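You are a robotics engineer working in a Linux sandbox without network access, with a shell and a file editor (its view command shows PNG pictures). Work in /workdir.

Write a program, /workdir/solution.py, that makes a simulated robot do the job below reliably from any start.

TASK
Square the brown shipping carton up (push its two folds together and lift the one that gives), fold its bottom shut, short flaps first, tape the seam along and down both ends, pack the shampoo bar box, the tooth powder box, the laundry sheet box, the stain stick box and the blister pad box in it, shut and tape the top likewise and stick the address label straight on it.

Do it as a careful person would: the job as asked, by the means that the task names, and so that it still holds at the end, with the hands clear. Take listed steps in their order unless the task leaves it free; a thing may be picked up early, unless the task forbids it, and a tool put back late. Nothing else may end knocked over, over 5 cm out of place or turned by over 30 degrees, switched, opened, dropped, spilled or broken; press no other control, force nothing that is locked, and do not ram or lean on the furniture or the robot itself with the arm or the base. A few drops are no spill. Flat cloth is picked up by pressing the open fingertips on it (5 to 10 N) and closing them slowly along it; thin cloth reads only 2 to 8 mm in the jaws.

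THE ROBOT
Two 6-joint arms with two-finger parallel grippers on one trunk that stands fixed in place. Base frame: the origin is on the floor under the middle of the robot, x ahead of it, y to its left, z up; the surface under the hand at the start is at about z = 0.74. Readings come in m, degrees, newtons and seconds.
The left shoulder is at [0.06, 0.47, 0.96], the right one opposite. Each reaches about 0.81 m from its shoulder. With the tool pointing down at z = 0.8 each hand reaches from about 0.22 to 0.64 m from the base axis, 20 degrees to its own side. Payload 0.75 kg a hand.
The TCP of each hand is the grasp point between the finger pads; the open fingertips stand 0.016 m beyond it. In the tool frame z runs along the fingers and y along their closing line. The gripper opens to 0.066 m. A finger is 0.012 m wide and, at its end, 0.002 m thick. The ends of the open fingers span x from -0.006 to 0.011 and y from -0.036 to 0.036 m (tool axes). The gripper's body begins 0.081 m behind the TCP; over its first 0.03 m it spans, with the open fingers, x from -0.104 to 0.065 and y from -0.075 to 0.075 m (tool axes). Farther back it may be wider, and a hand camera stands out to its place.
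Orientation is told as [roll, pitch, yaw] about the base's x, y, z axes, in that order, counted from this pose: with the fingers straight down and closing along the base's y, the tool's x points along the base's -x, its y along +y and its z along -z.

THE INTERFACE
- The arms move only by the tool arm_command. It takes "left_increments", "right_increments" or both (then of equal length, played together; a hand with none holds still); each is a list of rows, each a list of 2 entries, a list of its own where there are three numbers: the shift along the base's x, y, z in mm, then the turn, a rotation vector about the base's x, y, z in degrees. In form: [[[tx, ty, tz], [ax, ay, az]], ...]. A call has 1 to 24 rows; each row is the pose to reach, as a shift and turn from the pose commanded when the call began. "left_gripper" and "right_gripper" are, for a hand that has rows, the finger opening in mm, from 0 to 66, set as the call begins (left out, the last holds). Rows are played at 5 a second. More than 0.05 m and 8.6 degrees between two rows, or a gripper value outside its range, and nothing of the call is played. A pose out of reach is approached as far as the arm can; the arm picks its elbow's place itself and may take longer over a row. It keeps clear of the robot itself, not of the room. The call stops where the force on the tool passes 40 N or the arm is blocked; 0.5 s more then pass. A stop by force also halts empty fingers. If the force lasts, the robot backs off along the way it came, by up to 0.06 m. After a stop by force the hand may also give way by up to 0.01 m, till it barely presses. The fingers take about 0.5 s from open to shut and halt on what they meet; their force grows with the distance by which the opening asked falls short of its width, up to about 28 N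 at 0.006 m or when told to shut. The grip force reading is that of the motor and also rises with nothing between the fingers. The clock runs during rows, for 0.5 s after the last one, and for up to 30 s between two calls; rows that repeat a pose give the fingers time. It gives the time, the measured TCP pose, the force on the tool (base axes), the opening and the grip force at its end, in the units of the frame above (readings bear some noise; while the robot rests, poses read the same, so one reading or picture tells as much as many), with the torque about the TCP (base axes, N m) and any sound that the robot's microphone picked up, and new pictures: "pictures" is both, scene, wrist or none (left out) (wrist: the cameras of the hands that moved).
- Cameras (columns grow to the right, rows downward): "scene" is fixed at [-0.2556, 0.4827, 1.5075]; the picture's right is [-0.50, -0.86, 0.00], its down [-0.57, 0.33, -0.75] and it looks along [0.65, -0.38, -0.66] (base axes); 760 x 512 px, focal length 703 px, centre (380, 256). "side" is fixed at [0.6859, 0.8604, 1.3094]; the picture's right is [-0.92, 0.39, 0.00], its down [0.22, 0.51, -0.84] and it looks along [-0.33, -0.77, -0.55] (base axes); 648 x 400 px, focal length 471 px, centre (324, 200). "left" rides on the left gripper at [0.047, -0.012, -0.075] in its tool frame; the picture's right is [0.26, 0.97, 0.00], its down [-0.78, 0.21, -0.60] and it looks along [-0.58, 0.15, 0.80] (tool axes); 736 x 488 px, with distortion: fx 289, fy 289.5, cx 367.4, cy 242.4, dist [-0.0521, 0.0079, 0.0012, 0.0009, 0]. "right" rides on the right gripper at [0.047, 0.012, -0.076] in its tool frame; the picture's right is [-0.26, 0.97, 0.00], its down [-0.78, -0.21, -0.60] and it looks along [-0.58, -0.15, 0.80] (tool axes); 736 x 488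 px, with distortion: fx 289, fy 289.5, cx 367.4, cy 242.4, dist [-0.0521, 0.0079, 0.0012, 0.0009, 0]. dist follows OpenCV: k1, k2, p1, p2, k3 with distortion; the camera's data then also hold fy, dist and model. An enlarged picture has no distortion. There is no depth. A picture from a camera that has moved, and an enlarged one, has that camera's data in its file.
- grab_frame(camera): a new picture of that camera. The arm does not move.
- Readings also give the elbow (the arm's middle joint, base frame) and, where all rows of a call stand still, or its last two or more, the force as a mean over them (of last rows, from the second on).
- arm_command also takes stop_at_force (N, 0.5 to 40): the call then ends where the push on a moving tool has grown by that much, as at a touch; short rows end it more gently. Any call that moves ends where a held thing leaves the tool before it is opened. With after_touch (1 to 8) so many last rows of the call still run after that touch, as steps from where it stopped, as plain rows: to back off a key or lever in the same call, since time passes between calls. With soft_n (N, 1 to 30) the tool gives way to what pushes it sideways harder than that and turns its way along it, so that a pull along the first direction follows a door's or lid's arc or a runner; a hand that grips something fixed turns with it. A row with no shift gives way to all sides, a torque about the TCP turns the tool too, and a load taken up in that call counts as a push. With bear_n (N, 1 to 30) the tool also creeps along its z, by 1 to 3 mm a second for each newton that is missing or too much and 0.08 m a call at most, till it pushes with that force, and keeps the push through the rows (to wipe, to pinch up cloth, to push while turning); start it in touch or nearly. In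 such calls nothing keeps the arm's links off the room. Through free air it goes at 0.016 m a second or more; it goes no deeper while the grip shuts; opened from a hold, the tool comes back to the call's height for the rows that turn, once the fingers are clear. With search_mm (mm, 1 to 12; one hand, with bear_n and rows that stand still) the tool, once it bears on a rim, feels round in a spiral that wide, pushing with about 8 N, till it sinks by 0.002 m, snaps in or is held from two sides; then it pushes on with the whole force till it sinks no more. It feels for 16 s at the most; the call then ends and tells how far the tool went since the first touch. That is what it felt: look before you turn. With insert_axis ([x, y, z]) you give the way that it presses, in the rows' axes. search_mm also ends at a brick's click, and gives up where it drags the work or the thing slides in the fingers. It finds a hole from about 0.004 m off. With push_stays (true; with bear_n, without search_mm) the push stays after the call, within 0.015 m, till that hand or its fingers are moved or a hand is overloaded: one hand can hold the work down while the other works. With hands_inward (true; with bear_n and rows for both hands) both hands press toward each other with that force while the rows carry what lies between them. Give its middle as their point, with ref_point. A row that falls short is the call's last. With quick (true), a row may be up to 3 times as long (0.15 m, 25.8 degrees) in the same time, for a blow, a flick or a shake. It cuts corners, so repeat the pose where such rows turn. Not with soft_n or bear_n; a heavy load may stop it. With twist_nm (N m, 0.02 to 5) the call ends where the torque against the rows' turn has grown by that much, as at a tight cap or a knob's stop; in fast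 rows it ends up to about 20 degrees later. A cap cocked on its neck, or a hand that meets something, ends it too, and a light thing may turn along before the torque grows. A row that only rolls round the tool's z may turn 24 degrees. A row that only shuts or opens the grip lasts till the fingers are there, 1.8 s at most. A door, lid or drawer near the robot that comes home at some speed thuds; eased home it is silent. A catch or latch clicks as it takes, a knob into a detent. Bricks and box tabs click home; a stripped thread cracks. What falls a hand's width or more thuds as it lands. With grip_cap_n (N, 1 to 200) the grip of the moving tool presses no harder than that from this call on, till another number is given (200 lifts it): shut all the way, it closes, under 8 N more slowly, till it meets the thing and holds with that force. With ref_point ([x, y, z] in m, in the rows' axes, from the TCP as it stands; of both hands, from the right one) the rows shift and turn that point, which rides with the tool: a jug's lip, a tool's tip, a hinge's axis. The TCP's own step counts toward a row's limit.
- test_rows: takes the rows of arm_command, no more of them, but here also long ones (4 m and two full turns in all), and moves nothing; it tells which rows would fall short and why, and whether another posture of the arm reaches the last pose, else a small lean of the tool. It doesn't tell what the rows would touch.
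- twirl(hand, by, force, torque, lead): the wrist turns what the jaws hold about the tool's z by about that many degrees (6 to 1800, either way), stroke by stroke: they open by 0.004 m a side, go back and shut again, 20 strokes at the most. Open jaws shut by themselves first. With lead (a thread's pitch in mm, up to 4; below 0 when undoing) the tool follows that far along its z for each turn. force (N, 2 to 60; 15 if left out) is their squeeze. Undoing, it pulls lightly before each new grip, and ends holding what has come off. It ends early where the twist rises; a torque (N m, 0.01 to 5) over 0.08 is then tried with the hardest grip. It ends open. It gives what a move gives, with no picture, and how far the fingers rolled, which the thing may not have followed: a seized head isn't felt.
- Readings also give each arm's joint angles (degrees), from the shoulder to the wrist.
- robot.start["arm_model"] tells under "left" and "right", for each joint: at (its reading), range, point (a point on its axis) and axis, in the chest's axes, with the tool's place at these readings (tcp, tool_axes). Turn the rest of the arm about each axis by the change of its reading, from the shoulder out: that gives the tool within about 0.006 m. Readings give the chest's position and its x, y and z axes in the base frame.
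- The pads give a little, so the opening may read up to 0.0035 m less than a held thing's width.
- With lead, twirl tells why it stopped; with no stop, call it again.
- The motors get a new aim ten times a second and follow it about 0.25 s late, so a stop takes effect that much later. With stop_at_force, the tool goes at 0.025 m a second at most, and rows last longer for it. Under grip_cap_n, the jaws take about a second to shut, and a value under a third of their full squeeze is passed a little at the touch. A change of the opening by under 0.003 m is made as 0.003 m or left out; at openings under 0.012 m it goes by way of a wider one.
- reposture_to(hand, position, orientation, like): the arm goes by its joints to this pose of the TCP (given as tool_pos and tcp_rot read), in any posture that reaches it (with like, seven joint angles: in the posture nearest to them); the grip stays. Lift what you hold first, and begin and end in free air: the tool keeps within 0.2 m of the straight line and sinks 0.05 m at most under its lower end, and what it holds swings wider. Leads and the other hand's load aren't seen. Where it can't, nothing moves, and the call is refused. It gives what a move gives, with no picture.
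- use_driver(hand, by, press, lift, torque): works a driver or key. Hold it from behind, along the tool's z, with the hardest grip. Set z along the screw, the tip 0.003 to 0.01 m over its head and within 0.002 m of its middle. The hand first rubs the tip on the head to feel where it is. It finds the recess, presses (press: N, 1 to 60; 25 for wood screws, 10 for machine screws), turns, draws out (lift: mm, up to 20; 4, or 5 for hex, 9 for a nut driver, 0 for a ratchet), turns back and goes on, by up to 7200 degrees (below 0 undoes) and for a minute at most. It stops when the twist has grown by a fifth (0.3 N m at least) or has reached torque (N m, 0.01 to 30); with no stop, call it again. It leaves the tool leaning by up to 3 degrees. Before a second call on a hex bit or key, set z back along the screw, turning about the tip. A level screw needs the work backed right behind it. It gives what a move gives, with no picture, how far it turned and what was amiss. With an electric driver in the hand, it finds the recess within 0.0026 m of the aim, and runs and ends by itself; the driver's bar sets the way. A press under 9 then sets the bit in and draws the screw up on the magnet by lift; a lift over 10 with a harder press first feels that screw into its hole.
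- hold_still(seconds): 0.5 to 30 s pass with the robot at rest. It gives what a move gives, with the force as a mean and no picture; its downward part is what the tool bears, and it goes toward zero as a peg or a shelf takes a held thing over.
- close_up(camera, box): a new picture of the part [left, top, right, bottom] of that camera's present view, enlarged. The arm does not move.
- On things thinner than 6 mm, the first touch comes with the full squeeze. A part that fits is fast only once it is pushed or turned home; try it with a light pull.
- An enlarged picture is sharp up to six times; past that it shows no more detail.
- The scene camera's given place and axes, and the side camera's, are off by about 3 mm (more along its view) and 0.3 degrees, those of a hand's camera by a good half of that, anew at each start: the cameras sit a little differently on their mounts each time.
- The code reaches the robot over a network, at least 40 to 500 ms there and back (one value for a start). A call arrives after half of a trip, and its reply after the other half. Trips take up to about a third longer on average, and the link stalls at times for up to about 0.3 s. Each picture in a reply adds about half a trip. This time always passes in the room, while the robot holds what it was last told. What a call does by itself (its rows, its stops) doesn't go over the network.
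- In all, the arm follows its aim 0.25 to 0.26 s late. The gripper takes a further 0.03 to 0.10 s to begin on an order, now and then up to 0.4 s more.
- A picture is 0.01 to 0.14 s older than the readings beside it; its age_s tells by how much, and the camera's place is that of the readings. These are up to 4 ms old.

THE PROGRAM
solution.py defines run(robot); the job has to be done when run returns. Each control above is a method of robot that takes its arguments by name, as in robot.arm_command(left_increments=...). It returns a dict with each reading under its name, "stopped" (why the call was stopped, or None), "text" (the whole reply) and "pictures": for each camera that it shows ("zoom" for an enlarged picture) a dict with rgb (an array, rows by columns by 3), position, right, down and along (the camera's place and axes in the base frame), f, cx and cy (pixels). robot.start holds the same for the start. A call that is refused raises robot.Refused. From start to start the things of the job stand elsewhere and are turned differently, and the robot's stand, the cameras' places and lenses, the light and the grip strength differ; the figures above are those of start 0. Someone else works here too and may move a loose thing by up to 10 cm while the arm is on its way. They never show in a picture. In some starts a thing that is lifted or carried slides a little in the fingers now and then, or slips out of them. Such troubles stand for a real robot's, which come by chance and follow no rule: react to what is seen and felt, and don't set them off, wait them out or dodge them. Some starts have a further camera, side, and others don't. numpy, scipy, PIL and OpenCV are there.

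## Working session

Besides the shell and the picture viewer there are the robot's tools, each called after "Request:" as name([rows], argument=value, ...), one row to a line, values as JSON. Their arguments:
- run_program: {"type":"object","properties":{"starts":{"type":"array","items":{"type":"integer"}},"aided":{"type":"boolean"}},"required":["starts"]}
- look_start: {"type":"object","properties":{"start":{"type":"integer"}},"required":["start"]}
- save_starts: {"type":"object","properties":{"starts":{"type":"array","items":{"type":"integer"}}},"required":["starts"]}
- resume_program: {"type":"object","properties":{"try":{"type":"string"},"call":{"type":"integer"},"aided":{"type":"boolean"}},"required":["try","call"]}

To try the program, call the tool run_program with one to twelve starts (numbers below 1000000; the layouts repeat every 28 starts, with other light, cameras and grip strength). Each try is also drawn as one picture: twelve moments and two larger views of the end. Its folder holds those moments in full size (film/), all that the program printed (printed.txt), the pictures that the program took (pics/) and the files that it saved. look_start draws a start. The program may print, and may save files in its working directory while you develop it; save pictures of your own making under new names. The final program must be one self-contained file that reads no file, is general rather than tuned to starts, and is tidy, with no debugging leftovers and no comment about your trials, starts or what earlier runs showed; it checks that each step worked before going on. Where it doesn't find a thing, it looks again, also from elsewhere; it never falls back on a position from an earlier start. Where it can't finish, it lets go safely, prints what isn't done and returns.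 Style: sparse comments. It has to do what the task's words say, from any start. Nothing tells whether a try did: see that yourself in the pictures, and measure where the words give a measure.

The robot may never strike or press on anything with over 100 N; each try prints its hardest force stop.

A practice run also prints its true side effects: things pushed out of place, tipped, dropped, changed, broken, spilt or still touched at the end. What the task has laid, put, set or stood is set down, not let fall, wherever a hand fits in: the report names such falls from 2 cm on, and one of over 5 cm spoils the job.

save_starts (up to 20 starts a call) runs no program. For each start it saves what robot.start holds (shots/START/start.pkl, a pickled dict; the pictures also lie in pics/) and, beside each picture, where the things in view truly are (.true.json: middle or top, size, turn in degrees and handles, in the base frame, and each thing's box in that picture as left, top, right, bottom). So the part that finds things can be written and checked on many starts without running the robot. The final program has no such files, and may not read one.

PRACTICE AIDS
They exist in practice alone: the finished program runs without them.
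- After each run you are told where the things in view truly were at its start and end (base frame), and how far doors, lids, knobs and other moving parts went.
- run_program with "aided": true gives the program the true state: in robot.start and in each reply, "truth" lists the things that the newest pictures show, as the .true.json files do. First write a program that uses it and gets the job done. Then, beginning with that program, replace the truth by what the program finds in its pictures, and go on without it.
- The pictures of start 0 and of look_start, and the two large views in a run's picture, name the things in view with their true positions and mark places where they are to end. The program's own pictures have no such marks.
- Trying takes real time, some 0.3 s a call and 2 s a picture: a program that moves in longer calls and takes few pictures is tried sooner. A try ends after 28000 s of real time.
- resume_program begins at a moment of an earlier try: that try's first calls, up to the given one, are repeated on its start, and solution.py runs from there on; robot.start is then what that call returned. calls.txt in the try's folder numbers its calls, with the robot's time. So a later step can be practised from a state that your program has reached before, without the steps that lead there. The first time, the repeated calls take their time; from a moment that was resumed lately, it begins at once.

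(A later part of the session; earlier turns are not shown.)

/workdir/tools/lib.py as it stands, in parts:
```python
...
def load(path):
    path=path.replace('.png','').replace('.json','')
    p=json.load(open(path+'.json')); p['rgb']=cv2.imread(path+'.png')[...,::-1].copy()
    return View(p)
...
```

```bash
cd /workdir && cat src/e_fit.py src/g_calib.py src/h_job.py src/i_square.py src/k_tape.py
```

```text
def refine(residuals, x, spread, scale, rounds=3):
    """Robust Gauss-Newton fit of x, held near 0 by its spread."""
    x = np.array(x, float)
    for _ in range(rounds):
        r = residuals(x)
        J = np.column_stack([(residuals(x + 0.01 * d) - r) / 0.01 for d in np.eye(len(x))])
        step = np.zeros(len(x))
        for _ in range(5):
            w = 1 / (1 + ((r + J @ step) / scale) ** 2) / scale ** 2
            H = J.T @ (J * w[:, None]) + np.diag(spread ** -2.0)
            step = -np.linalg.solve(H, J.T @ (w * r) + x / spread ** 2)
        x += step
    return x, np.sqrt(np.diag(np.linalg.inv(H)))


def tones(view):
    """Per pixel: log of red over blue, of red over green, and of the brightness."""
    if not hasattr(view, "tones"):
        f = np.log(cv2.GaussianBlur(view.rgb.astype(np.float32), (0, 0), 0.6) + 6)
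        view.tones = np.dstack([f[..., 0] - f[..., 2], f[..., 0] - f[..., 1], f.mean(2)])
    return view.tones


def find_edges(view, camera, points, along, outward, reach, face):
    """Look across each model edge for where the colour `face` ends. Gives which were found, the pixels and normals."""
    px = view.project(points, camera)
    t = view.project(points + 1e-3 * along, camera) - px
    t /= np.linalg.norm(t, axis=1)[:, None] + 1e-9
    n = np.column_stack([t[:, 1], -t[:, 0]])
    n *= np.sign(((view.project(points + 1e-3 * outward, camera) - px) * n).sum(1))[:, None]
    s = np.arange(-reach - 3, reach + 3.1, 0.5)
    line = px[:, None] + s[None, :, None] * n[:, None]
    profile = np.mean([view.sample(tones(view), line + k * t[:, None]) for k in (-1, 0, 1)], 0)
    f = np.dstack([profile[..., 0], np.exp(profile[..., 2] - face[2])])
    inside = (np.abs(profile[:, :-6] - face) < (0.15, 0.07, 0.5)).all(2)
    step = np.linalg.norm(f[:, 6:] - f[:, :-6], axis=2) * inside * np.exp(-0.5 * (s[3:-3] / reach) ** 2)
    k, rows = step.argmax(1), np.arange(len(px))
    fine = np.linalg.norm(f[:, 4:-2] - f[:, 2:-4], axis=2)
    w = np.maximum(fine - 0.3 * fine[rows, k][:, None], 0) * (np.abs(np.arange(step.shape[1]) - k[:, None]) <= 3)
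    found = px + ((w * s[3:-3]).sum(1) / (w.sum(1) + 1e-9))[:, None] * n
    good = (step[rows, k] > 0.2) & (view.sample(tones(view), (found + 7 * n)[None])[0, :, 2] > face[2] - 0.9)
    return np.nonzero(good)[0], found[good], n[good]
def flat_outline(slots):
    """Points on the rim of the flat carton's upper face, with the rim's direction and its outward side."""
    left, slot, right, gap = -LONG / 2, SHORT - LONG / 2, SHORT + LONG / 2, 0.0025
    at = lambda u, w: vec(u, w, 0.0068 + 0.0059 * min((u - left) / SHORT, 1))
    sides = [(at(left, -0.045), at(left, 0.045), -X, 5), (at(right, -0.045), at(right, 0.045), X, 5)]
    for s in (1, -1):
        near, short, long = s * 0.055, s * 0.1338, s * 0.1366
        sides += [(at(left + gap, short), at(slot - gap, short), s * Y, 8), (at(slot + gap, long), at(right - gap, long), s * Y, 14),
                  (at(left + gap, near), at(left + gap, short), -X, 5), (at(right - gap, near), at(right - gap, long), X, 5)]
        if slots:
            sides += [(at(slot - gap, near), at(slot - gap, short), X, 4), (at(slot + gap, near), at(slot + gap, long), -X, 4)]
    rows = [(p, unit(b - a), out) for a, b, out, n in sides for p in np.linspace(a, b, n + 2)[1:-1]]
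    return [np.array(column) for column in zip(*rows)]


def calibrate(views, flat):
    """Fit the joints' zero errors, the hand cameras' mounts and the flat carton's pose to pictures of the carton."""
    arms = sorted({v.arm for v in views if v.arm}, key=lambda arm: arm.name)
    spread = np.r_[8, 8, 1.5, [1.2, 0.7, 0.5, 3.5, 1.2, 3.5, 1.2, 1.2, 1.2, 0.2, 0.2, 0.2] * len(arms), [2, 2, 3, 0.2, 0.2, 0.2] * sum(not v.arm for v in views)]
    shift = lambda y: Pose(y[:3] / 1000, from_rotvec(y[3:6]))
    carton = lambda x: flat @ Pose(vec(x[0], x[1], 0) / 1000, rot(Z, x[2]))
    bent = [v.q + v.arm.FLEX * v.arm.chain.torques(v.q) if v.arm else None for v in views]

    def cameras(x):
        rest = iter(x[3 + 12 * len(arms):].reshape(-1, 6))
        for v, q in zip(views, bent):
            if v.arm:
                y = x[3 + 12 * arms.index(v.arm):]
                yield v.arm.chain.forward(q + y[:6]) @ v.mount @ shift(y[6:12])
            else:
                yield v.pose @ shift(next(rest))

    x = np.zeros(len(spread))
    for reach in (45, 30, 18, 10, 5, 3):
        points, along, outward = flat_outline(reach <= 5)
        place, seen = carton(x), []
        for v, camera in zip(views, cameras(x)):
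            inner = v.sample(tones(v), v.project(place @ (0.6 * points + 0.4 * points.mean(0)), camera)[None])[0]
            face = np.median(inner[inner[:, 2] > np.percentile(inner[:, 2], 85) - 0.5], 0)
            seen.append(find_edges(v, camera, place @ points, along @ place.R.T, outward @ place.R.T, reach, face))

        def residuals(x):
            rim = carton(x) @ points
            return np.concatenate([((v.project(rim[k], camera) - px) * n).sum(1) for v, camera, (k, px, n) in zip(views, cameras(x), seen)])

        x, doubt = refine(residuals, x, spread, max(reach / 4, 0.8), 2)
    for k, arm in enumerate(arms):
        arm.offset, arm.lens = x[3 + 12 * k:][:6], shift(x[3 + 12 * k + 6:])
        arm.let_be()
    return carton(x), np.mean(np.abs(residuals(x)) < 1.5), doubt
class Job(Machine):
    def calibrate(self, flat):
        """Look at the flat carton from several postures to learn where the hands truly are."""
        views, middle = list(self.fixed.values()), flat @ vec(SHORT / 2, 0, 0)
        for x, y, z, roll in ((0.33, 0.14, 0.96, -30), (0.27, 0.32, 0.94, -100), (0.47, 0.28, 0.94, -95), (0.52, 0.38, 0.94, 105)):
            poses = []
            for side in (1, -1):
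                p = vec(x, side * y, z)
                d = unit(middle - p)
                poses.append(Pose(p, rot(d, side * roll) @ aim(d, np.cross(Z, d)) @ rot(Y, 17)))
            self.swing(*poses, rest=1)
            for arm in self.arms.values():
                arm.learn()
                views.append(self.hand_view(arm))
        return calibrate(views, flat)
def hand(azimuth, dip, roll=0.0):
    """Tool axes for fingers pointing that way. Roll 0: jaws level, camera mount up; 180: mount down."""
    z = toward(azimuth, dip)
    return rot(z, roll) @ aim(z, toward(azimuth + 90))


def tip_at(p, R, x=0.0025, y=0.0):
    return Pose(p - R @ vec(x, y, 0.016), R)


class Squaring(Job):
    def square(self, flat, over=135):
        left, right = self.left, self.right
        e, yaw, jaws = flat.R[:, 0], heading(flat.R[:, 0]), 0.022
        left.point, right.point = vec(0.0075, 0, 0.016), vec(0.0025, -jaws / 2, 0.016)
        stop = lambda p, dip=66: tip_at(p, hand(yaw, dip, 180), 0.0075)
        hook = lambda p, dip=76: tip_at(p, hand(yaw + 180, dip, 90), 0.0025, -jaws / 2)
        arc = lambda angle: SHORT * (sincos(angle)[1] * e + sincos(angle)[0] * Z)
        heel, toe = flat @ vec(-LONG / 2, 0, 0.0041), flat @ vec(LONG / 2 + SHORT, 0, 0.002)
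        self.swing(stop(heel - 0.012 * e + 0.09 * Z), hook(toe + 0.006 * e + 0.09 * Z), grip={"left": 60, "right": 1000 * jaws})
        self.move(stop(heel - 0.012 * e + 0.012 * Z), hook(toe + 0.006 * e + 0.018 * Z), speed=0.1)
        self.settle(left, right, within=0.002, tries=1)
        self.feel(left, right, first=0.012, reach=0.03)
        heel[2], toe[2] = left.tip[2], right.tip[2] + 0.0066
        log('touch', r1([heel[2] - TABLE - 0.0041, toe[2] - TABLE - 0.0086], 1000))
        for rise, force in ((0, 13), (-0.001, 16), (0.001, 16)):
            self.move(stop(heel - 0.012 * e + 0.0015 * Z), hook(toe + 0.006 * e + rise * Z), speed=0.04)
            self.settle(right, within=0.0007, tries=1)
            self.move(stop(heel + 0.0005 * Z), hook(toe + rise * Z), speed=0.02)
            self.move(push={"left": 7 * e - 2 * Z, "right": -7 * e})
            log('heights', r1([left.tip[2] - heel[2] + 0.0041, right.tip[2] - toe[2] + 0.0086], 1000))
            span = (right.tip - left.tip) @ e
            self.move(right=hook(toe + arc(10) - arc(2)), speed=0.04, push={"left": force * e - 2 * Z, "right": -force * e})
            self.move(right=hook(toe + arc(21) - arc(2)), speed=0.05, push={"left": 8 * e - 2 * Z, "right": -8 * e})
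            shrunk = span - (right.tip - left.tip) @ e
            log('shrunk', r1(shrunk, 1000))
            if 0.007 < shrunk < 0.02 or self.mock:
                break
            self.move(right=hook(toe + 0.002 * Z), speed=0.06, push={"left": 2 * e, "right": -2 * e})
            self.move(push={"left": 0, "right": 0})
        else:
            raise Trouble("the carton did not open")
        shift = ((left.tip - heel) @ e) * e
        heel, pivot = heel + shift + 0.0007 * Z, toe + shift - arc(2)
        slid = lambda angle: min(0.13, (arc(21) - arc(angle)) @ e) * e
        for angles, force in ((np.linspace(21, 45, 5), 4), (np.linspace(45, 84, 7), 3)):
            line = unit(pivot + arc(angles[-1]) - heel)
            self.move([stop(heel + slid(t), np.interp(t, [50, 84], [66, 58])) for t in angles[1:]],
                      [hook(pivot + slid(t) + arc(t), np.interp(t, [21, 84], [76, 70])) for t in angles[1:]],
                      speed=0.07, push={"left": force * e, "right": -force * line})
        angle = np.degrees(np.arccos((SHORT + (right.tip - left.tip) @ e - span) / SHORT))
        log('angle', r1(angle))
        self.move(push={"right": -2 * e})
        self.feel(right, first=0.003, reach=0.015)
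        depth = -right.lag[2]
        pivot = right.tip - arc(angle) - 0.006 * Z
        self.move([left.goal], [hook(pivot + arc(angle), 70)], speed=0.03)
        away = left.goal.moved(-0.02 * e + 0.003 * Z)
        self.move(away, speed=0.04, push={"left": 0})
        self.move(away.moved(-0.22 * away.R[:, 2]))
        for t0, t1 in ((angle, 100), (100, 115), (115, over)):
            self.move(right=[hook(pivot + arc(t), 70) for t in np.linspace(t0, t1, 5)[1:]], speed=0.06)
        self.move(right=[hook(pivot + arc(t) * (1 + (over - t) / 500), 70) for t in np.linspace(over, 95, 7)[1:]], speed=0.06, push={"right": 0})
        self.move(right=right.goal.moved(0.03 * Z + 0.03 * e))

    def stand(self, tube, place):
        """Pinch the lying tube by its upper flap, hang it up and set it on its top flaps."""
        arm = self.right
        arm.point = vec(0, 0, 0)
        grasp = Pose(vec(0, CARD / 2, FLAP - 0.016), rot(Y, 30) @ aim(-Z, -Y))
        held = lambda carton, bend: carton.flap(BACK, -bend) @ grasp
        start, end = held(tube, 18), held(place, 0)
        back = 0.05 * tube.pose.R[:, 2]
        self.move(right=arm.goal.moved(0.07 * Z))
        self.swing(right=start.moved(back + 0.11 * Z), grip={"right": 55})
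        self.move(right=[start.moved(back - 0.016 * Z), start.moved(-0.016 * Z)], speed=0.12)
        self.move(right=start, grip={"right": 0}, speed=0.03, rest=3)
        leg = place.flap(FRONT, 0, -1) @ vec(0, 0, FLAP)
        tilted = lambda angle, bend: held(place, bend).turned(place.pose.R[:, 0], angle, leg)
        hung = tilted(22, 16).moved(0.015 * Z)
        path = [start.blend(hung, s).moved(0.05 * np.sin(np.pi * s) ** 0.5 * Z) for s in np.linspace(0.02, 1, 12)]
        self.move(right=[start.moved(0.02 * Z)] + path, speed=0.12, turn=25)
        self.move(right=[tilted(22, 16), tilted(11, 8), end.moved(-0.001 * Z)], speed=0.06)
        self.move(grip={"right": 40}, rest=2)
        self.move(right=arm.goal.moved(0.05 * Z - 0.03 * Y))
ROLLER = vec(0.1415, -0.0505, 0)


def gun_at(roller, azimuth, pitch):
    """The gun upright, its roller at that place, drawn toward the azimuth with its handle raised by the pitch."""
    way = toward(azimuth)
    side = np.cross(Z, way)
    R = rot(side, 90 - pitch) @ np.column_stack([-Z, -way, side])
    return Pose(roller - R @ ROLLER, R)


def gun_grasp(dip):
    return Pose(vec(-0.075, -0.019, -0.003), aim(toward(0, dip), Y))


class Taping(Folding):
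    def take_gun(self, gun):
        arm = self.right
        grasp = gun @ gun_grasp(44)
        above = grasp.moved(0.1 * Z)
        self.reposture(arm, above, arm.chain.solve(above, vec(0, 0, 0, 0, -30, 0))[0])
        self.move(right=grasp.moved(0.03 * Z), grip={"right": 60})
        self.settle(arm, tries=1)
        self.move(right=grasp, speed=0.05)
        self.move(grip={"right": 0}, rest=3)
        held = gun_grasp(28).inv().moved(vec(-0.008, 0.001, 0.001))
        arm.load, arm.point = [(-3.4 * Z, held @ vec(0.02, 0, 0))], held @ ROLLER
        self.move(right=grasp.moved(0.13 * Z), speed=0.08, tag='lift')
        return held
```

```bash
cd /workdir && cat exp/dev.py exp/e23.py exp/e22.py exp/geo.py; cat tools/mock.py; cat tools/lg.sh tools/zm.sh tools/ckpt.py build.sh
```

```text
import json, pickle, time
T0 = time.time()
LOG = open('log.txt', 'w')
def log(*a):
    print(*a, file=LOG, flush=True)
np.set_printoptions(precision=4, suppress=True, linewidth=200)
def r1(v, k=1): return np.round(np.array(v) * k, 1).tolist()
LAYOUTS = {0: [-0.26, 0.48, 1.51], 1: [0.11, 1.27, 2.07], 2: [-0.04, 0.58, 1.73], 3: [0.04, 1.01, 1.65], 4: [0.13, 0.43, 1.66], 5: [0.12, 1.05, 1.7], 6: [0.34, 0.76, 1.49], 7: [-0.44, -0.71, 1.77], 8: [0.35, -0.58, 1.67], 9: [0.5, 0.89, 1.54], 10: [0.86, 1.16, 1.67], 11: [0.75, 0.91, 1.9], 12: [0.16, 0.5, 1.71], 13: [0.32, 0.78, 1.42], 14: [0.24, 0.76, 1.47], 15: [0.21, 0.94, 1.38], 16: [-0.01, 1.51, 1.87], 17: [0.19, 0.57, 1.73], 18: [0.08, -0.73, 1.54], 19: [0.33, -0.48, 1.72], 20: [0.14, 0.85, 1.39], 21: [-0.03, 1.41, 1.94], 22: [0.17, -0.74, 1.52], 23: [-0.56, -0.65, 1.73], 24: [-0.14, -0.66, 1.67], 25: [0.82, -0.57, 1.59], 26: [0.02, 0.6, 1.63], 27: [0.31, 1.0, 1.43]}
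CAL = {12: ([1.2, -3.0, 0.0], -0.1, [[-0.6, -0.5, -0.2, 2.9, -1.1, -0.7], [1.3, 0.6, -0.1, -2.7, -0.6, 4.5]]), 15: ([-10.7, 8.2, 0.0], 0.7, [[-0.2, -0.5, 0.3, -2.6, 3.0, -1.8], [0.6, -0.9, 0.3, 1.3, -1.1, 0.7]]), 23: ([-2.0, -0.9, 0.0], -0.5, [[0.1, -0.3, -0.1, 0.8, -0.3, -2.1], [1.5, -0.7, 0.2, -4.6, 0.0, 1.8]]), 9: ([-3.6, -2.6, 0.0], -0.5, [[-0.6, -0.9, 0.4, 3.3, -0.3, 0.8], [1.4, -0.6, 0.3, -4.6, 0.4, -1.4]]), 2: ([1.7, 0.7, 0.0], -0.4, [[-1.0, -0.4, 0.3, 3.1, -1.9, 1.7], [1.5, -0.4, -0.2, -3.4, -0.8, 2.0]]), 22: ([1.8, 2.6, 0.0], -0.3, [[1.1, -0.3, 0.1, -2.8, -1.7, 1.7], [-0.0, -0.5, -0.4, 0.9, -0.8, 5.3]]), 26: ([-2.5, -5.7, 0.0], -0.0, [[-0.2, -0.5, -0.4, 3.2, -0.8, 1.6], [-0.9, -0.9, 0.5, 1.4, 1.1, -0.3]]), 5: ([-0.6, -1.4, 0.0], -0.4, [[-0.3, -0.4, -0.2, 2.4, -0.8, 1.9], [-2.1, -1.1, 0.3, 5.0, 0.8, 2.2]]), 21: ([-5.8, 4.7, 0.0], 0.4, [[0.6, -0.6, 0.5, -3.5, 0.8, 2.1], [0.2, -1.2, 0.8, 1.0, -1.5, 1.6]])}
class Spy:
    def __init__(s, robot): s.r = robot; s.start = robot.start; s.Refused = robot.Refused; s.n = 0; s.truth = {}; s.last = robot.start; s.rec = []; s.note(robot.start)
    def note(s, r):
        for t in r.get('truth') or []: s.truth[t['name'].replace('brown shipping carton', 'C').strip()] = t
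        if 'left_tool_pos' in r: s.last = r
    def __getattr__(s, name):
        def f(**k):
            r = getattr(s.r, name)(**k); s.n += 1; s.note(r)
            s.rec.append((name, k, {a: b for a, b in r.items() if a not in ('pictures', 'text')}))
            return r
        return f
class Dev(Taping):
    def __init__(s, robot):
        s.mock = getattr(robot, 'mock', False) is True
        super().__init__(Spy(robot)); s.truth = s.robot.truth; s.states = {}; s.keep = {}; s.err = (vec(0, 0, 0), 0)
        s.base = 0
        if len(s.fixed) < 2:
            for cam in ('scene', 'side'): s.fixed[cam] = View(s.robot.grab_frame(camera=cam)['pictures'][cam])
    def show(s, tag='', hands=HANDS):
        r = s.robot.last
        out = '[%d] %s t=%.1f rt=%.0f %s' % (s.robot.n, tag, r['t'], time.time() - T0, r.get('stopped') or '')
        for h in hands:
            a = s.arms[h]; p = a.pose
            out += ' | %s %s d=%s r=%s F=%s w=%.1f q=%s' % (h[0], np.round(p.p * 1000).astype(int).tolist(), r1(-a.lag, 1000), r1(rotvec(p.R @ a.goal.R.T)), np.round(r[h + '_ft_force']).astype(int).tolist(), a.width * 1000, np.round(a.q).astype(int).tolist())
        out += ' # ' + s.state()
        extra = [l for l in r['text'].split('\n') if l and not l.startswith(('left_', 'right_', 'chest', 't:', 'stop', 'truth')) and 'joints allow' not in l]
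        if extra: out += ' || ' + ' | '.join(extra)[:200]
        log(out.replace(', ', ' '))
        s.states[s.robot.n] = s.freeze()
    def move(s, left=None, right=None, tag='', **k):
        ok = super().move(left, right, **k)
        s.show(tag, [h for h, p in zip(HANDS, (left, right)) if p is not None or h in (k.get('grip') or {}) or h in (k.get('push') or {})])
        return ok
    def reposture(s, arm, *a, **k):
        super().reposture(arm, *a, **k); s.show('reposture', [arm.name])
    def snap(s, cam='scene', at=None, half=0.25):
        if at is None or cam not in s.fixed: r = s.robot.grab_frame(camera=cam)
        else:
            v = s.fixed[cam]; u, w = v.project(at); hh = v.f[0] * half / norm(v.pose.p - at); hw = hh * v.size[0] / v.size[1]
            r = s.robot.close_up(camera=cam, box=[int(max(0, u - hw)), int(max(0, w - hh)), int(min(v.size[0], u + hw)), int(min(v.size[1], w + hh))])
        log('[%d] picture' % s.robot.n, cam)
    def state(s):
        T = s.truth
        out = ' '.join('%s=%s' % (''.join(w[0] for w in k.split()[1:]), t['now']) for k, t in sorted(T.items()) if k.startswith('C ') and 'now' in t and k not in ('C back wall', 'C right wall') and abs(t['now']) > 0.45)
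        if 'C' in T: t = T['C']; out += ' C=%s/%d/%d' % (np.round(np.array(t['centre']) * 1000).astype(int).tolist(), t['yaw'], t.get('tilt', 0))
        return out
    @property
    def theta(s): return s.truth['C left wall']['now']
    def true_flat(s):
        th = s.truth
        if 'C' in th: t = th['C']; return Pose([*t['centre'][:2], 0.74], rot(Z, t['yaw']))
        t = th['C left wall']; R = rot(Z, heading(t['axis']) + 90); return Pose(vec(*t['centre'][:2], 0.74) + 0.035 * R[:, 0], R)
    def cal(s):
        F0 = s.true_flat()
        if s.mock:
            globals()['calibrate'] = lambda v, f: (f, 1, 0)
        F, ok, doubt = s.calibrate(F0)
        log('cal', r1(F.p - F0.p, 1000), r1(heading(F.R[:, 0]) - heading(F0.R[:, 0])), round(ok, 2), [r1(a.offset) for a in s.arms.values()])
        return F
    def cached(s, n):
        dp, dy, offs = CAL[n]
        for a, o in zip(s.arms.values(), offs): a.offset = vec(*o); a.let_be()
        s.left.drift[1], s.right.drift[1] = 0.13, 0.38
        s.err = (vec(*dp) / 1000, dy)
        return s.flat()
    def flat(s):
        F = s.true_flat()
        return F.moved(s.err[0]).turned(Z, s.err[1])
    def done(s):
        pickle.dump(s.robot.rec, open('rec.pkl', 'wb')); pickle.dump(s.states, open('states.pkl', 'wb'))
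    def freeze(s):
        def plain(v):
            if isinstance(v, Pose): return ('Pose', v.p.tolist(), v.R.tolist())
            if isinstance(v, np.ndarray): return ('arr', v.tolist())
            if isinstance(v, dict): return {k: plain(x) for k, x in v.items()}
            if isinstance(v, (list, tuple)): return [plain(x) for x in v]
            return v.item() if isinstance(v, np.generic) else v
        arms = {h: {k: v for k, v in vars(a).items() if k not in ('chain', 'told', 'q', 'width', 'force')} for h, a in s.arms.items()}
        return plain(dict(arms=arms, keep=s.keep, n=s.robot.n, truth=s.truth))
    def thaw(s, state):
        def back(v):
            if isinstance(v, tuple): return Pose(v[1], v[2]) if v[0] == 'Pose' else np.array(v[1])
            if isinstance(v, dict): return {k: back(x) for k, x in v.items()}
            return [back(x) for x in v] if isinstance(v, list) else v
        state = back(state)
        for h, a in s.arms.items(): vars(a).update(state['arms'][h])
        s.keep, s.robot.n = state['keep'], state['n'] + s.robot.n
        for k, v in state['truth'].items(): s.truth.setdefault(k, v)
    def seen(s):
        s.fresh = {}
        for cam in s.fixed:
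            r = s.robot.grab_frame(camera=cam)
            for t in r.get('truth') or []:
                if 'carton' in t['name']: s.fresh[t['name'].replace('brown shipping carton', 'C').strip()] = t
    def t_carton(s, guess, bottom=True):
        """Fit the carton's true pose to the parts in view."""
        if s.mock: return guess
        s.seen(); T = s.fresh; names = ['front', 'right', 'back', 'left']
        th = next((t['now'] if 'back' not in k else 180 - t['now'] for k, t in T.items() if k.endswith('wall')), s.theta)
        def make(x): return Carton(Pose(guess.pose.p + x[:3], from_rotvec(x[3:]) @ guess.pose.R), th)
        def res(x):
            c, out = make(x), []
            for k, n in enumerate(names):
                t = T.get('C' if k == 0 else 'C %s wall' % n)
                if t: out += list(c.hinge(k) @ vec(0, CARD / 2, -(HALF_SHORT if k % 2 else HALF_LONG)) - t['centre'])
                for end, w in ((1, 'bottom'), (-1, 'top')):
                    t = T.get('C %s %s flap' % (n, w))
                    if t: out += list(c.flap(k, t['now'], end) @ vec(0, CARD / 2, FLAP / 2) - t['centre'])
            return np.r_[out, x[3:] * 1e-6]
        f = least_squares(res, np.zeros(6), x_scale=[.001] * 3 + [1] * 3); c = make(f.x)
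        log('carton', r1(c.pose.p, 1000), 'yaw', r1(heading(c.pose.R[:, 0])), 'z', np.round(c.pose.R[:, 2], 2), 'th', th, 'parts', len(T), 'res', r1(np.abs(f.fun).max(), 1000), s.state())
        c.pose = c.pose.moved(s.err[0])
        return c
    def t_held(s, guess):
        """The gun's pose in the hand, from the truth."""
        g = s.truth.get('red tape gun')
        if s.mock or not g: return guess
        P = s.right.pose; c = P.inv() @ (np.array(g['centre']) + s.err[0]); a = P.R.T @ unit(np.array(g['centre']) - g['handles'][0])
        dip, side = np.degrees(np.arctan2(-a[0], a[2])), np.degrees(np.arcsin(a[1])) - 9.9
        R = aim(toward(0, dip), Y).T @ rot(Z, side)
        log('held', r1(c, 1000), 'dip %.1f side %.1f w %.1f' % (dip, side, s.right.width * 1000), s.robot.last['right_ft_torque'])
        return Pose(c, R)
    def t_roller(s, c):
        if s.mock: return
        G = s.right.pose @ s.t_held(None); L = c.pose.inv() @ G; r = L @ ROLLER - (HALF_LONG + CARD) * Z
        log('   roller', r1(r, 1000), 'pitch %.1f yaw %.1f tilt %.1f' % (np.degrees(np.arctan2(-L.R[2, 0], -L.R[0, 0])), np.degrees(np.arcsin(-L.R[0, 2])), np.degrees(np.arcsin(L.R[2, 2]))))
def layout(robot):
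    p = robot.start['pictures']['scene']['position']
    return min(LAYOUTS, key=lambda k: norm(np.array(p) - LAYOUTS[k]))
def run(robot):
    d=Dev(robot); L,Rt=d.left,d.right
    try:
        n=min(LAYOUTS,key=lambda k:norm(d.fixed['scene'].pose.p-LAYOUTS[k]))
        d.err=(vec(*CAL[n][0])/1000,0)
        if not d.mock: d.thaw(STATES[n])
        c=d.t_carton(Carton(Pose([0.39,0,TABLE+HALF],rot(Z,-90)),73))
        if d.robot.n<44: d.fold_short(c)
        c=d.t_carton(Carton(c.pose,88))
        if not d.mock and min(d.truth['C %s bottom flap'%k]['now'] for k in('left','right'))<50: return
        d.break_long(c); c=d.t_carton(c)
        if not d.mock and (d.truth['C back bottom flap']['now']<18 or c.pose.R[2,2]<0.999): return
        d.shut_long(c)
        d.swing(right=Pose([0.4,-0.3,1.0],TOOL0),grip={'right':66}); d.robot.grab_frame(camera='right'); d.keep['c']=d.t_carton(c).pose; d.show()
    finally: d.done()
def run(robot):
    d=Dev(robot); d.err=(vec(-0.0036,-0.0026,0),0); L,Rt=d.left,d.right
    try:
        if not d.mock: d.thaw(STATES[9])
        c=d.t_carton(Carton(Pose([0.408,-0.017,TABLE+HALF],rot(Z,-86)),90)); t=c.pose.R[:,0]; s=heading(t)
        o=c.pose@vec(0,0,HALF_LONG+CARD); g=d.t_held(gun_grasp(28).inv()).inv()
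        T=lambda u,h,pitch: gun_at(o+u*t+h*Z,s,pitch)@g
        if d.mock: d.reposture(Rt,T(0,0.03,35))
        Rt.point=g.inv()@ROLLER
        def go(*path,**k):
            d.move(right=[T(*p) for p in path],**{'speed':0.04,'rest':1,**k},tag=str(path[-1])); d.t_roller(c)
        go((0.15,-0.012,33),push={'left':-20*Z}); go((0.135,-0.012,33)); 
        for f in (4,7,10): go((0.13,-0.012,33),push={'right':-f*t})
        d.snap('side',o+0.1*t,0.13)
        go((0.13,-0.035,33)); go((0.13,-0.06,33)); go((0.13,-0.08,33)); d.snap('side',o+0.1*t,0.13)
        go((0.15,-0.08,33),push={'right':0}); go((0.19,-0.02,35)); go((0.22,0.04,40)); 
        d.snap('side',o+0.1*t,0.13); d.t_carton(c)
    finally: d.done()
HAND_BOXES=[((0,0,-0.1055),(0.03,0.075,0.0245)),((-0.067,0,-0.11),(0.037,0.028,0.029)),((0.047,0,-0.098),(0.018,0.03,0.017)),((0,0,-0.175),(0.03,0.035,0.045))]
def box_points(c,h,step=0.015):
    g=np.stack(np.meshgrid(*[np.linspace(-a,a,int(2*a/step)+2) for a in h]),-1).reshape(-1,3)
    return g[(np.abs(np.abs(g)-h)<1e-9).any(1)]+c
BODY=np.vstack([box_points(*b) for b in HAND_BOXES])
def finger_points(w,lo=0.0):
    out=[]
    for s in(1,-1):
        for t in np.arange(lo,0.098,0.008):
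            for x in(-0.0025-0.3*min(t,0.05),0.0025,0.0075+0.3*min(t,0.05)):
                for y in(w/2+0.05*t,w/2+0.002+0.36*min(t,0.07)): out.append((x,s*y,0.016-t))
    return np.array(out)
def box_gap(points,pose,half):
    q=np.abs(pose.inv()@points)-half
    return (np.linalg.norm(np.maximum(q,0),axis=1)+np.minimum(q.max(1),0)).min()
def plates(c,angles,legs=True):
    out={}
    for k,n in enumerate('frbl'):
        w=(SHORT if k%2 else LONG)/2; h=HALF_SHORT if k%2 else HALF_LONG
        out[n+'w']=(c.hinge(k)@Pose([0,CARD/2,-h]),vec(w,CARD/2,h))
        out[n+'f']=(c.flap(k,angles[k])@Pose([0,CARD/2,FLAP/2]),vec(w-0.0025,CARD/2,FLAP/2))
    return out
def clear(pose,w,things,lo=0.02):
    b,f=pose@BODY,pose@finger_points(w,lo)
    gb=min((box_gap(b,*t),n) for n,t in things.items()); gf=min((box_gap(f,*t),n) for n,t in things.items())
    return 'body %d %s fing %d %s'%(gb[0]*1000,gb[1],gf[0]*1000,gf[1])
def hand_gap(a,b,wa=0,wb=0):
    pa,pb=a@np.vstack([BODY,finger_points(wa)]),b@np.vstack([BODY,finger_points(wb)])
    g=min(min(box_gap(pa,b@Pose(c),h),box_gap(pb,a@Pose(c),h)) for c,h in HAND_BOXES)
    fa,fb=a@finger_points(wa),b@finger_points(wb)
    return min(g,np.linalg.norm(fa[:,None]-fb[None],axis=2).min())
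"""Kinematic dry run of solution.py: python3 tools/mock.py START"""
import sys,pickle,json,glob,os,numpy as np
src=open('/workdir/solution.py').read()
os.makedirs('/tmp/mock',exist_ok=True); os.chdir('/tmp/mock')
G={'__name__':'sol'}; exec(compile(src,'solution.py','exec'),G)
Pose,Chain,from_rpy,to_rpy,from_rotvec,HANDS=[G[k] for k in 'Pose Chain from_rpy to_rpy from_rotvec HANDS'.split()]
class Mock:
    mock=True
    class Refused(Exception): pass
    def __init__(s,n):
        s.start=pickle.load(open(f'/workdir/shots/{n}/start.pkl','rb'))
        th={}
        for f in glob.glob(f'/workdir/shots/{n}/pics/*.true.json'):
            for t in json.load(open(f))['things']: th[t['name']]=t
        if os.path.exists('/workdir/tools/guns.json'):
            g=json.load(open('/workdir/tools/guns.json')).get(str(n))
            if g: th['red tape gun']=g
        s.start['truth']=list(th.values())
        s.ch={h:Chain(s.start['arm_model'][h],np.array([0,0,.96])) for h in HANDS}
        s.q={h:s.ch[h].at.copy() for h in HANDS}; s.p={h:G['Arm'](h,s.start).sent for h in HANDS}
        s.w={h:0.066 for h in HANDS}; s.t=0; s.n=0
    def reply(s,pics=False):
        r=dict(s.start); r['t']=s.t; r['text']=''
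        for h in HANDS:
            r[h+'_tool_pos']=s.p[h].p.tolist(); r[h+'_tcp_rot']=to_rpy(s.p[h].R).tolist(); r[h+'_joint angles']=np.insert(s.q[h],2,0).tolist(); r[h+'_gripper_width']=s.w[h]
        r['pictures']=dict(s.start['pictures'],zoom=s.start['pictures']['scene'])
        return r
    def check(s,h,p,q,m,k):
        msg=[]
        if m<1: msg.append('limit %.0f q=%s'%(m,np.round(q)))
        if np.abs(q-s.q[h]).max()>25: msg.append('jump %s->%s'%(np.round(s.q[h]),np.round(q)))
        body=p@np.array([[x,y,z] for x,z in((-0.03,-0.081),(0.03,-0.081),(0.03,-0.13),(-0.03,-0.13)) for y in(-0.075,0.075)]+[[-0.104,y,z] for y in(-0.03,0.03) for z in(-0.081,-0.13)]+[[0.065,0,-0.081],[0.04,0,-0.2],[-0.04,0,-0.2],[0,0.04,-0.2],[0,-0.04,-0.2]])
        if body[:,2].min()<0.745: msg.append('table %.3f'%body[:,2].min())
        if ((body[:,0]<0.185)&(body[:,2]<0.845)).any(): msg.append('platform')
        if msg and (s.n,h) not in s.said: s.said.add((s.n,h)); print('call',s.n,'row',k,h,msg)
    said=set()
    def arm_command(s,**a):
        s.n+=1
        for h in HANDS:
            rows=a.get(h+'_increments')
            if rows is None: continue
            assert 1<=len(rows)<=24
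            c=s.p[h]
            for k,(d,r) in enumerate(rows):
                p=Pose(c.p+np.array(d)/1000,from_rotvec(r)@c.R)
                g=s.p[h].gap(p)
                assert a.get('quick') or (g[0]<0.0501 and g[1]<8.6),(s.n,g)
                q,m=s.ch[h].solve(p,s.q[h]); s.check(h,p,q,m,k); s.q[h]=q; s.p[h]=p
            if a.get(h+'_gripper') is not None: s.w[h]=a[h+'_gripper']/1000
            n=len(rows)
        s.t+=0.2*n+0.7
        return s.reply()
    def reposture_to(s,hand,position,orientation,like=None):
        s.n+=1; p=Pose(position,from_rpy(orientation))
        q,m=s.ch[hand].solve(p,None if like is None else np.delete(like,2)); s.q[hand]=q; s.check(hand,p,q,m,0); s.p[hand]=p; s.t+=3
        return s.reply()
    def grab_frame(s,**a): s.n+=1; return s.reply()
    def close_up(s,**a): s.n+=1; return s.reply()
    def hold_still(s,seconds): s.n+=1; s.t+=seconds; return s.reply()
for n in sys.argv[1:]:
    m=Mock(int(n)); m.said=set(); G['run'](m); print('start',n,'calls',m.n,'t %.0f'%m.t)
#!/bin/bash
# lg.sh run start tail [width] [sed-extra]
cd /workdir; r=$(printf "runs/%03d_start%d" $1 $2); echo $r; tail -5 $r/printed.txt; grep -v '] picture' $r/log.txt | sed -e 's/stopped in row \([0-9]* (.\).*measured one/STOP \1/' -e 's/ r=\[[^]]*\]//g' -e 's/ w=[0-9.]* q=\[[^]]*\]//g' -e 's/ rt=[0-9]*//' -e 's/  */ /g' -e "${5:-s/xxx//}" | tail -${3:-30} | cut -c1-${4:-220}
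#!/bin/bash
# zm.sh run start [cols] [scale] [glob]
cd /workdir; rm -f view/m.png; r=$(printf "runs/%03d_start%d" $1 $2); python tools/mont.py view/m.png ${3:-3} ${4:-0.6} $r/pics/${5:-*zoom}.png
"""ckpt.py RUN START CALL [...] -> exp/state.py"""
import sys,pickle,glob
a=list(map(int,sys.argv[1:])); out={}
for r,s,c in zip(a[::3],a[1::3],a[2::3]):
    d=glob.glob('/workdir/runs/%03d_start%d*'%(r,s))[0]
    st=pickle.load(open(d+'/states.pkl','rb'))
    k=max(n for n in st if n<=c); x=st[k]; x['n']=c; out[s]=x; print(d,k)
open('/workdir/exp/state.py','w').write('STATES = %r\n'%out)
#!/bin/bash
# usage: build.sh exp/file.py  (dev build)
cd /workdir; for f in src/*.py exp/dev.py "$@"; do cat $f; echo; echo; done > solution.py; python3 -m py_compile solution.py
```

```bash
cd /workdir && ls runs | tail -12; ls runs/040_start9 runs/040_start9/film; tools/lg.sh 40 9 22 260; cat exp/e21.py
```

```text
031_start9
032_start9
033_start9
034_start9
035_start22
035_start26
035_start9
036_start9
037_start9
038_start9
039_start9
040_start9
runs/040_start9:
calls.txt
film
film.png
log.txt
pics
printed.txt
rec.pkl
solution.py
states.pkl

runs/040_start9/film:
00_60s.png
01_61s.png
02_67s.png
03_73s.png
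04_81s.png
05_87s.png
06_98s.png
07_104s.png
08_113s.png
09_119s.png
10_127s.png
11_127s.png
runs/040_start9
[44] short 115 t=78.6 | l [390 54 934] d=[8.5 2.0 12.2] F=[5 0 17] | r [398 -58 932] d=[6.4 1.0 10.3] F=[1 1 12] # bbf=-1.5 fbf=-1.6 lbf=103.5 lw=87.8 rbf=105.7 C=[310 7 876]/-91/90
[45] off t=81.2 | l [382 58 1070] d=[0.2 -0.2 0.9] F=[-6 7 -4] | r [391 -66 1066] d=[0.1 -0.6 -2.6] F=[-6 -5 -3] # bbf=-1.5 fbf=-1.4 lbf=55.8 lw=87.5 rbf=56.8 C=[307 5 876]/-91/90
carton [393.5, 0.3, 875.9] yaw -90.9 z [-0. 0. 1.] th 87.5 parts 10 res 1.1 bbf=-1.5 fbf=-1.4 lbf=55.8 lw=87.5 rbf=56.8 C=[307, 5, 876]/-91/90
[49] t=90.6 | l [470 73 1047] d=[0.0 0.4 -0.9] F=[2 -1 3] | r [311 -77 1048] d=[1.0 -0.2 0.8] F=[7 5 -1] # bbf=-1.5 fbf=-1.4 lbf=55.8 lw=87.5 rbf=56.8 C=[307 5 876]/-91/90
[50] down t=93.1 | l [471 72 932] d=[1.0 -1.2 4.6] F=[1 0 6] | r [312 -76 930] d=[1.9 1.3 2.6] F=[1 2 5] # bbf=-1.5 fbf=-1.4 ftf=1.8 lbf=94.1 lw=87.8 rbf=95.8 C=[307 5 876]/-91/90
[51] narrow t=94.8 | l [479 72 932] d=[1.5 -1.1 4.0] F=[-8 4 4] | r [304 -76 932] d=[2.5 1.4 3.8] F=[5 5 0] # bbf=-0.6 fbf=-0.8 lbf=93.0 lw=87.8 rbf=93.4 C=[308 5 876]/-90/90
[52] twist 40 t=98.2 | l [473 74 945] d=[1.4 1.4 9.8] F=[3 1 4] | r [315 -78 943] d=[7.1 -0.5 7.8] F=[-2 -2 10] # bbf=23.9 fbf=23.6 ftf=-0.9 lbf=88.3 lw=87.7 rbf=90.9 C=[311 2 876]/-88/90
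[53] twist 55 t=100.3 | l [451 80 949] d=[-2.8 -1.5 4.5] F=[3 -3 0] | r [327 -83 949] d=[1.3 2.2 4.0] F=[-5 -2 6] # bbf=37.9 fbf=37.7 ftf=-0.5 lbf=88.6 lw=87.8 rbf=88.6 C=[307 -7 876]/-83/90
[54] twist 70 t=102.1 STOP 6 (l | l [445 87 952] d=[-0.0 -0.0 -0.0] F=[-3 1 5] | r [346 -84 956] d=[-0.0 -0.0 -0.0] F=[5 3 2] # bbf=43.5 fbf=44.1 ftf=-0.5 lbf=88.9 lw=87.7 rbf=88.7 C=[314 -12 877]/-78/89
[55] back t=104.3 STOP 3 (r | l [449 84 954] d=[-0.0 -0.0 -0.0] F=[0 0 0] | r [339 -85 957] d=[-0.0 -0.0 -0.0] F=[-1 -2 0] # bbf=31.8 btf=-0.5 fbf=31.4 ftf=-0.5 lbf=87.6 lw=88.5 rbf=87.7 C=[313 -15 877]/-77/90
[56] out t=106.8 | l [429 95 1029] d=[25.6 20.7 -0.5] F=[8 2 -4] | r [361 -73 1027] d=[-14.9 5.3 -2.9] F=[-3 -2 -5] # bbf=23.5 btf=-0.5 fbf=23.5 lbf=83.6 lw=89.9 rbf=83.7 C=[332 -28 930]/-66/86
carton [411.2, 7.9, 935.5] yaw -66.4 z [-0.11 0.08 0.99] th 89.9 parts 11 res 2.0 bbf=23.9 btf=-0.5 fbf=23.9 lbf=83.7 lw=89.9 rbf=83.8 C=[332, -27, 930]/-66/86
[59] t=109.6 | l [468 83 1118] d=[12.7 13.6 -0.5] F=[-6 10 -4] | r [334 -41 1104] d=[-0.3 -2.3 -7.8] F=[1 -2 -6] # bbf=12.4 btf=-0.5 fbf=3.8 lbf=73.8 lw=88.8 rbf=83.6 C=[311 35 1007]/-80/94
[60] t=111.2 | l [467 83 1071] d=[12.4 13.7 2.5] F=[4 2 4] | r [332 -40 1055] d=[-1.9 -1.6 -6.2] F=[-2 -4 1] # bbf=11.7 btf=-0.5 fbf=3.9 lbf=72.6 lw=88.7 rbf=83.7 C=[311 36 958]/-80/94
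[61] long 56 t=113.2 STOP 6 (l | l [480 109 1044] d=[-0.0 -0.0 -0.0] F=[-5 3 -2] | r [358 -25 1023] d=[-0.0 -0.0 -0.0] F=[3 2 0] # bbf=11.5 btf=-0.5 fbf=3.9 lbf=72.7 lw=88.7 rbf=83.7 C=[334 48 925]/-74/92
[62] long 93 t=115.9 STOP 10 (l | l [484 113 1029] d=[-0.0 -0.0 -0.0] F=[-5 4 -4] | r [366 -26 1009] d=[-0.0 -0.0 -0.0] F=[-2 -1 -2] # bbf=11.3 btf=-0.5 fbf=4.1 lbf=72.5 lw=88.8 rbf=83.2 C=[340 46 911]/-72/92
[63] astride t=119.3 STOP 14 (l | l [442 108 1013] d=[-0.0 -0.0 -0.0] F=[-6 4 -2] # bbf=11.5 btf=-0.5 fbf=4.2 lbf=72.6 lw=88.8 rbf=83.2 C=[323 41 902]/-68/92
[64] t=121.3 | l [444 115 993] d=[1.9 6.4 -19.6] F=[2 0 3] # bbf=11.5 btf=-0.5 fbf=4.1 lbf=72.6 lw=88.8 rbf=83.2 C=[322 32 897]/-68/94
[65] hold t=122.9 | r [357 -54 1078] d=[-24.8 8.3 -15.6] F=[0 5 -6] # bbf=10.4 btf=-0.5 fbf=-24.2 lbf=72.6 lw=89.2 rbf=80.8 C=[301 -11 981]/-64/123
[66] t=126.2 | r [390 -300 990] d=[-9.7 0.2 -9.9] F=[7 5 1] # bbf=9.1 btf=1.5 fbf=-1.7 lbf=70.8 lw=89.3 rbf=79.0 C=[292 19 876]/-79/90
carton [377.0, 35.3, 875.8] yaw -78.7 z [-0. -0. 1.] th 89.3 parts 10 res 1.8 bbf=9.1 btf=1.5 fbf=-1.7 lbf=70.8 lw=89.3 rbf=79.0 C=[292, 19, 876]/-79/90
[69] t=126.2 | l [439 111 990] d=[-2.7 2.9 -22.6] F=[-1 0 2] | r [390 -300 990] d=[-9.7 0.2 -9.9] F=[7 5 1] # bbf=9.1 btf=1.5 fbf=-1.7 lbf=70.8 lw=89.3 rbf=79.0 C=[292 19 876]/-79/90
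def run(robot):
    d=Dev(robot); L,Rt=d.left,d.right
    try:
        n=layout(robot); F=d.cached(n); d.square(F,137)
        m=F@vec(0.085,0,0)
        tube=d.t_carton(Carton(Pose(F@vec(0.155,0,0.085),np.column_stack([F.R[:,0],Z,-F.R[:,1]])),73))
        place=Carton(Pose([0.39,np.clip(0,m[1]-0.03,m[1]+0.03),TABLE+HALF],rot(Z,-90)),tube.corner)
        d.stand(tube,place)
        c=d.t_carton(place)
        if c.pose.R[2,2]<0.95: return
        c=d.fold(c); d.snap('scene',c.pose.p,0.2)
        d.swing(right=Pose([0.4,-0.3,1.0],TOOL0),grip={'right':66}); d.robot.grab_frame(camera='right'); d.keep['c']=d.t_carton(c).pose
    finally: d.done()
```

View /workdir/start0/pics/000_scene.png

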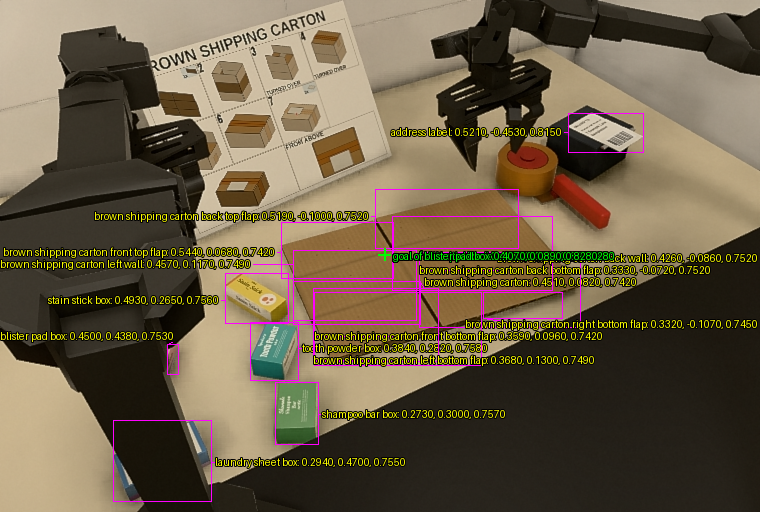

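```bash
cd /workdir && for f in runs/*/log.txt; do m=$(grep -oE '[lr]bf=[0-9.]+' $f | cut -d= -f2 | sort -n | tail -1); [ -n "$m" ] && echo "$f $m"; done; python3 - <<'E'
import json,glob
for f in glob.glob('/workdir/shots/0/pics/*scene*.true.json'):
    for t in json.load(open(f))['things'][:6]: print(t)
E
ls exp tools
```

```text
runs/015_start22/log.txt 0.3
runs/018_start9/log.txt 0.5
runs/022_start22/log.txt 4.0
runs/022_start9/log.txt 3.0
runs/023_start9/log.txt 85.0
runs/024_start9/log.txt 4.1
runs/025_start9/log.txt 123.7
runs/026_start9/log.txt 66.6
runs/027_start9/log.txt 120.7
runs/028_start9/log.txt 129.0
runs/029_start9/log.txt 90.0
runs/030_start9/log.txt 90.0
runs/031_start9/log.txt 90.0
runs/032_start9/log.txt 90.0
runs/033_start9/log.txt 90.0
runs/034_start9/log.txt 90.0
runs/035_start22/log.txt 8.3
runs/035_start9/log.txt 8.6
runs/036_start9/log.txt 90.1
runs/037_start9/log.txt 90.1
runs/038_start9/log.txt 2.4
runs/039_start9/log.txt 111.4
runs/040_start9/log.txt 105.7
{'name': 'brown shipping carton', 'centre': [0.451, 0.082, 0.742], 'size': [0.24, 0.101, 0.004], 'yaw': -99.0, 'tilt': 0, 'foot_top_z': [0.74, 0.743], 'box': [293, 281, 420, 324]}
{'name': 'shampoo bar box', 'centre': [0.273, 0.3, 0.757], 'size': [0.07, 0.05, 0.034], 'yaw': -28.0, 'tilt': 0, 'foot_top_z': [0.74, 0.774], 'box': [275, 382, 318, 444]}
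{'name': 'brown shipping carton inside', 'top': [0.407, 0.089, 0.828], 'size': [0.228, 0.158], 'yaw': -99.0}
{'name': 'tooth powder box', 'centre': [0.384, 0.282, 0.758], 'size': [0.07, 0.045, 0.036], 'yaw': -41.0, 'tilt': 0, 'foot_top_z': [0.74, 0.776], 'box': [250, 322, 298, 380]}
{'name': 'laundry sheet box', 'centre': [0.294, 0.47, 0.755], 'size': [0.1, 0.052, 0.03], 'yaw': -89.0, 'tilt': 0, 'foot_top_z': [0.74, 0.77], 'box': [113, 420, 211, 501]}
{'name': 'stain stick box', 'centre': [0.493, 0.265, 0.756], 'size': [0.095, 0.034, 0.032], 'yaw': -157.0, 'tilt': 0, 'foot_top_z': [0.74, 0.772], 'box': [225, 273, 288, 323]}
exp:
dev.py
e1.py
e10.py
e11.py
e12.py
e13.py
e14.py
e15.py
e16.py
e17.py
e18.py
e19.py
e2.py
e20.py
e21.py
e22.py
e23.py
e3.py
e4.py
e5.py
e6.py
e7.py
e8.py
e8a.py
e9.py
geo.py
gun.py
state.py

tools:
an1.py
an2.py
an3.py
an4.py
an5.py
an6.py
an7.py
ckpt.py
d_cal.py
d_close.py
d_fork.py
d_gun.py
d_gun2.py
d_stand.py
d_tape.py
d_tape2.py
d_twist.py
felt.py
last.sh
layouts.py
layouts2.py
lg.sh
lib.py
mock.py
mont.py
pics.py
servo2.py
st.sh
stiff.py
t_cal.py
t_ik.py
tri.py
zm.sh
```

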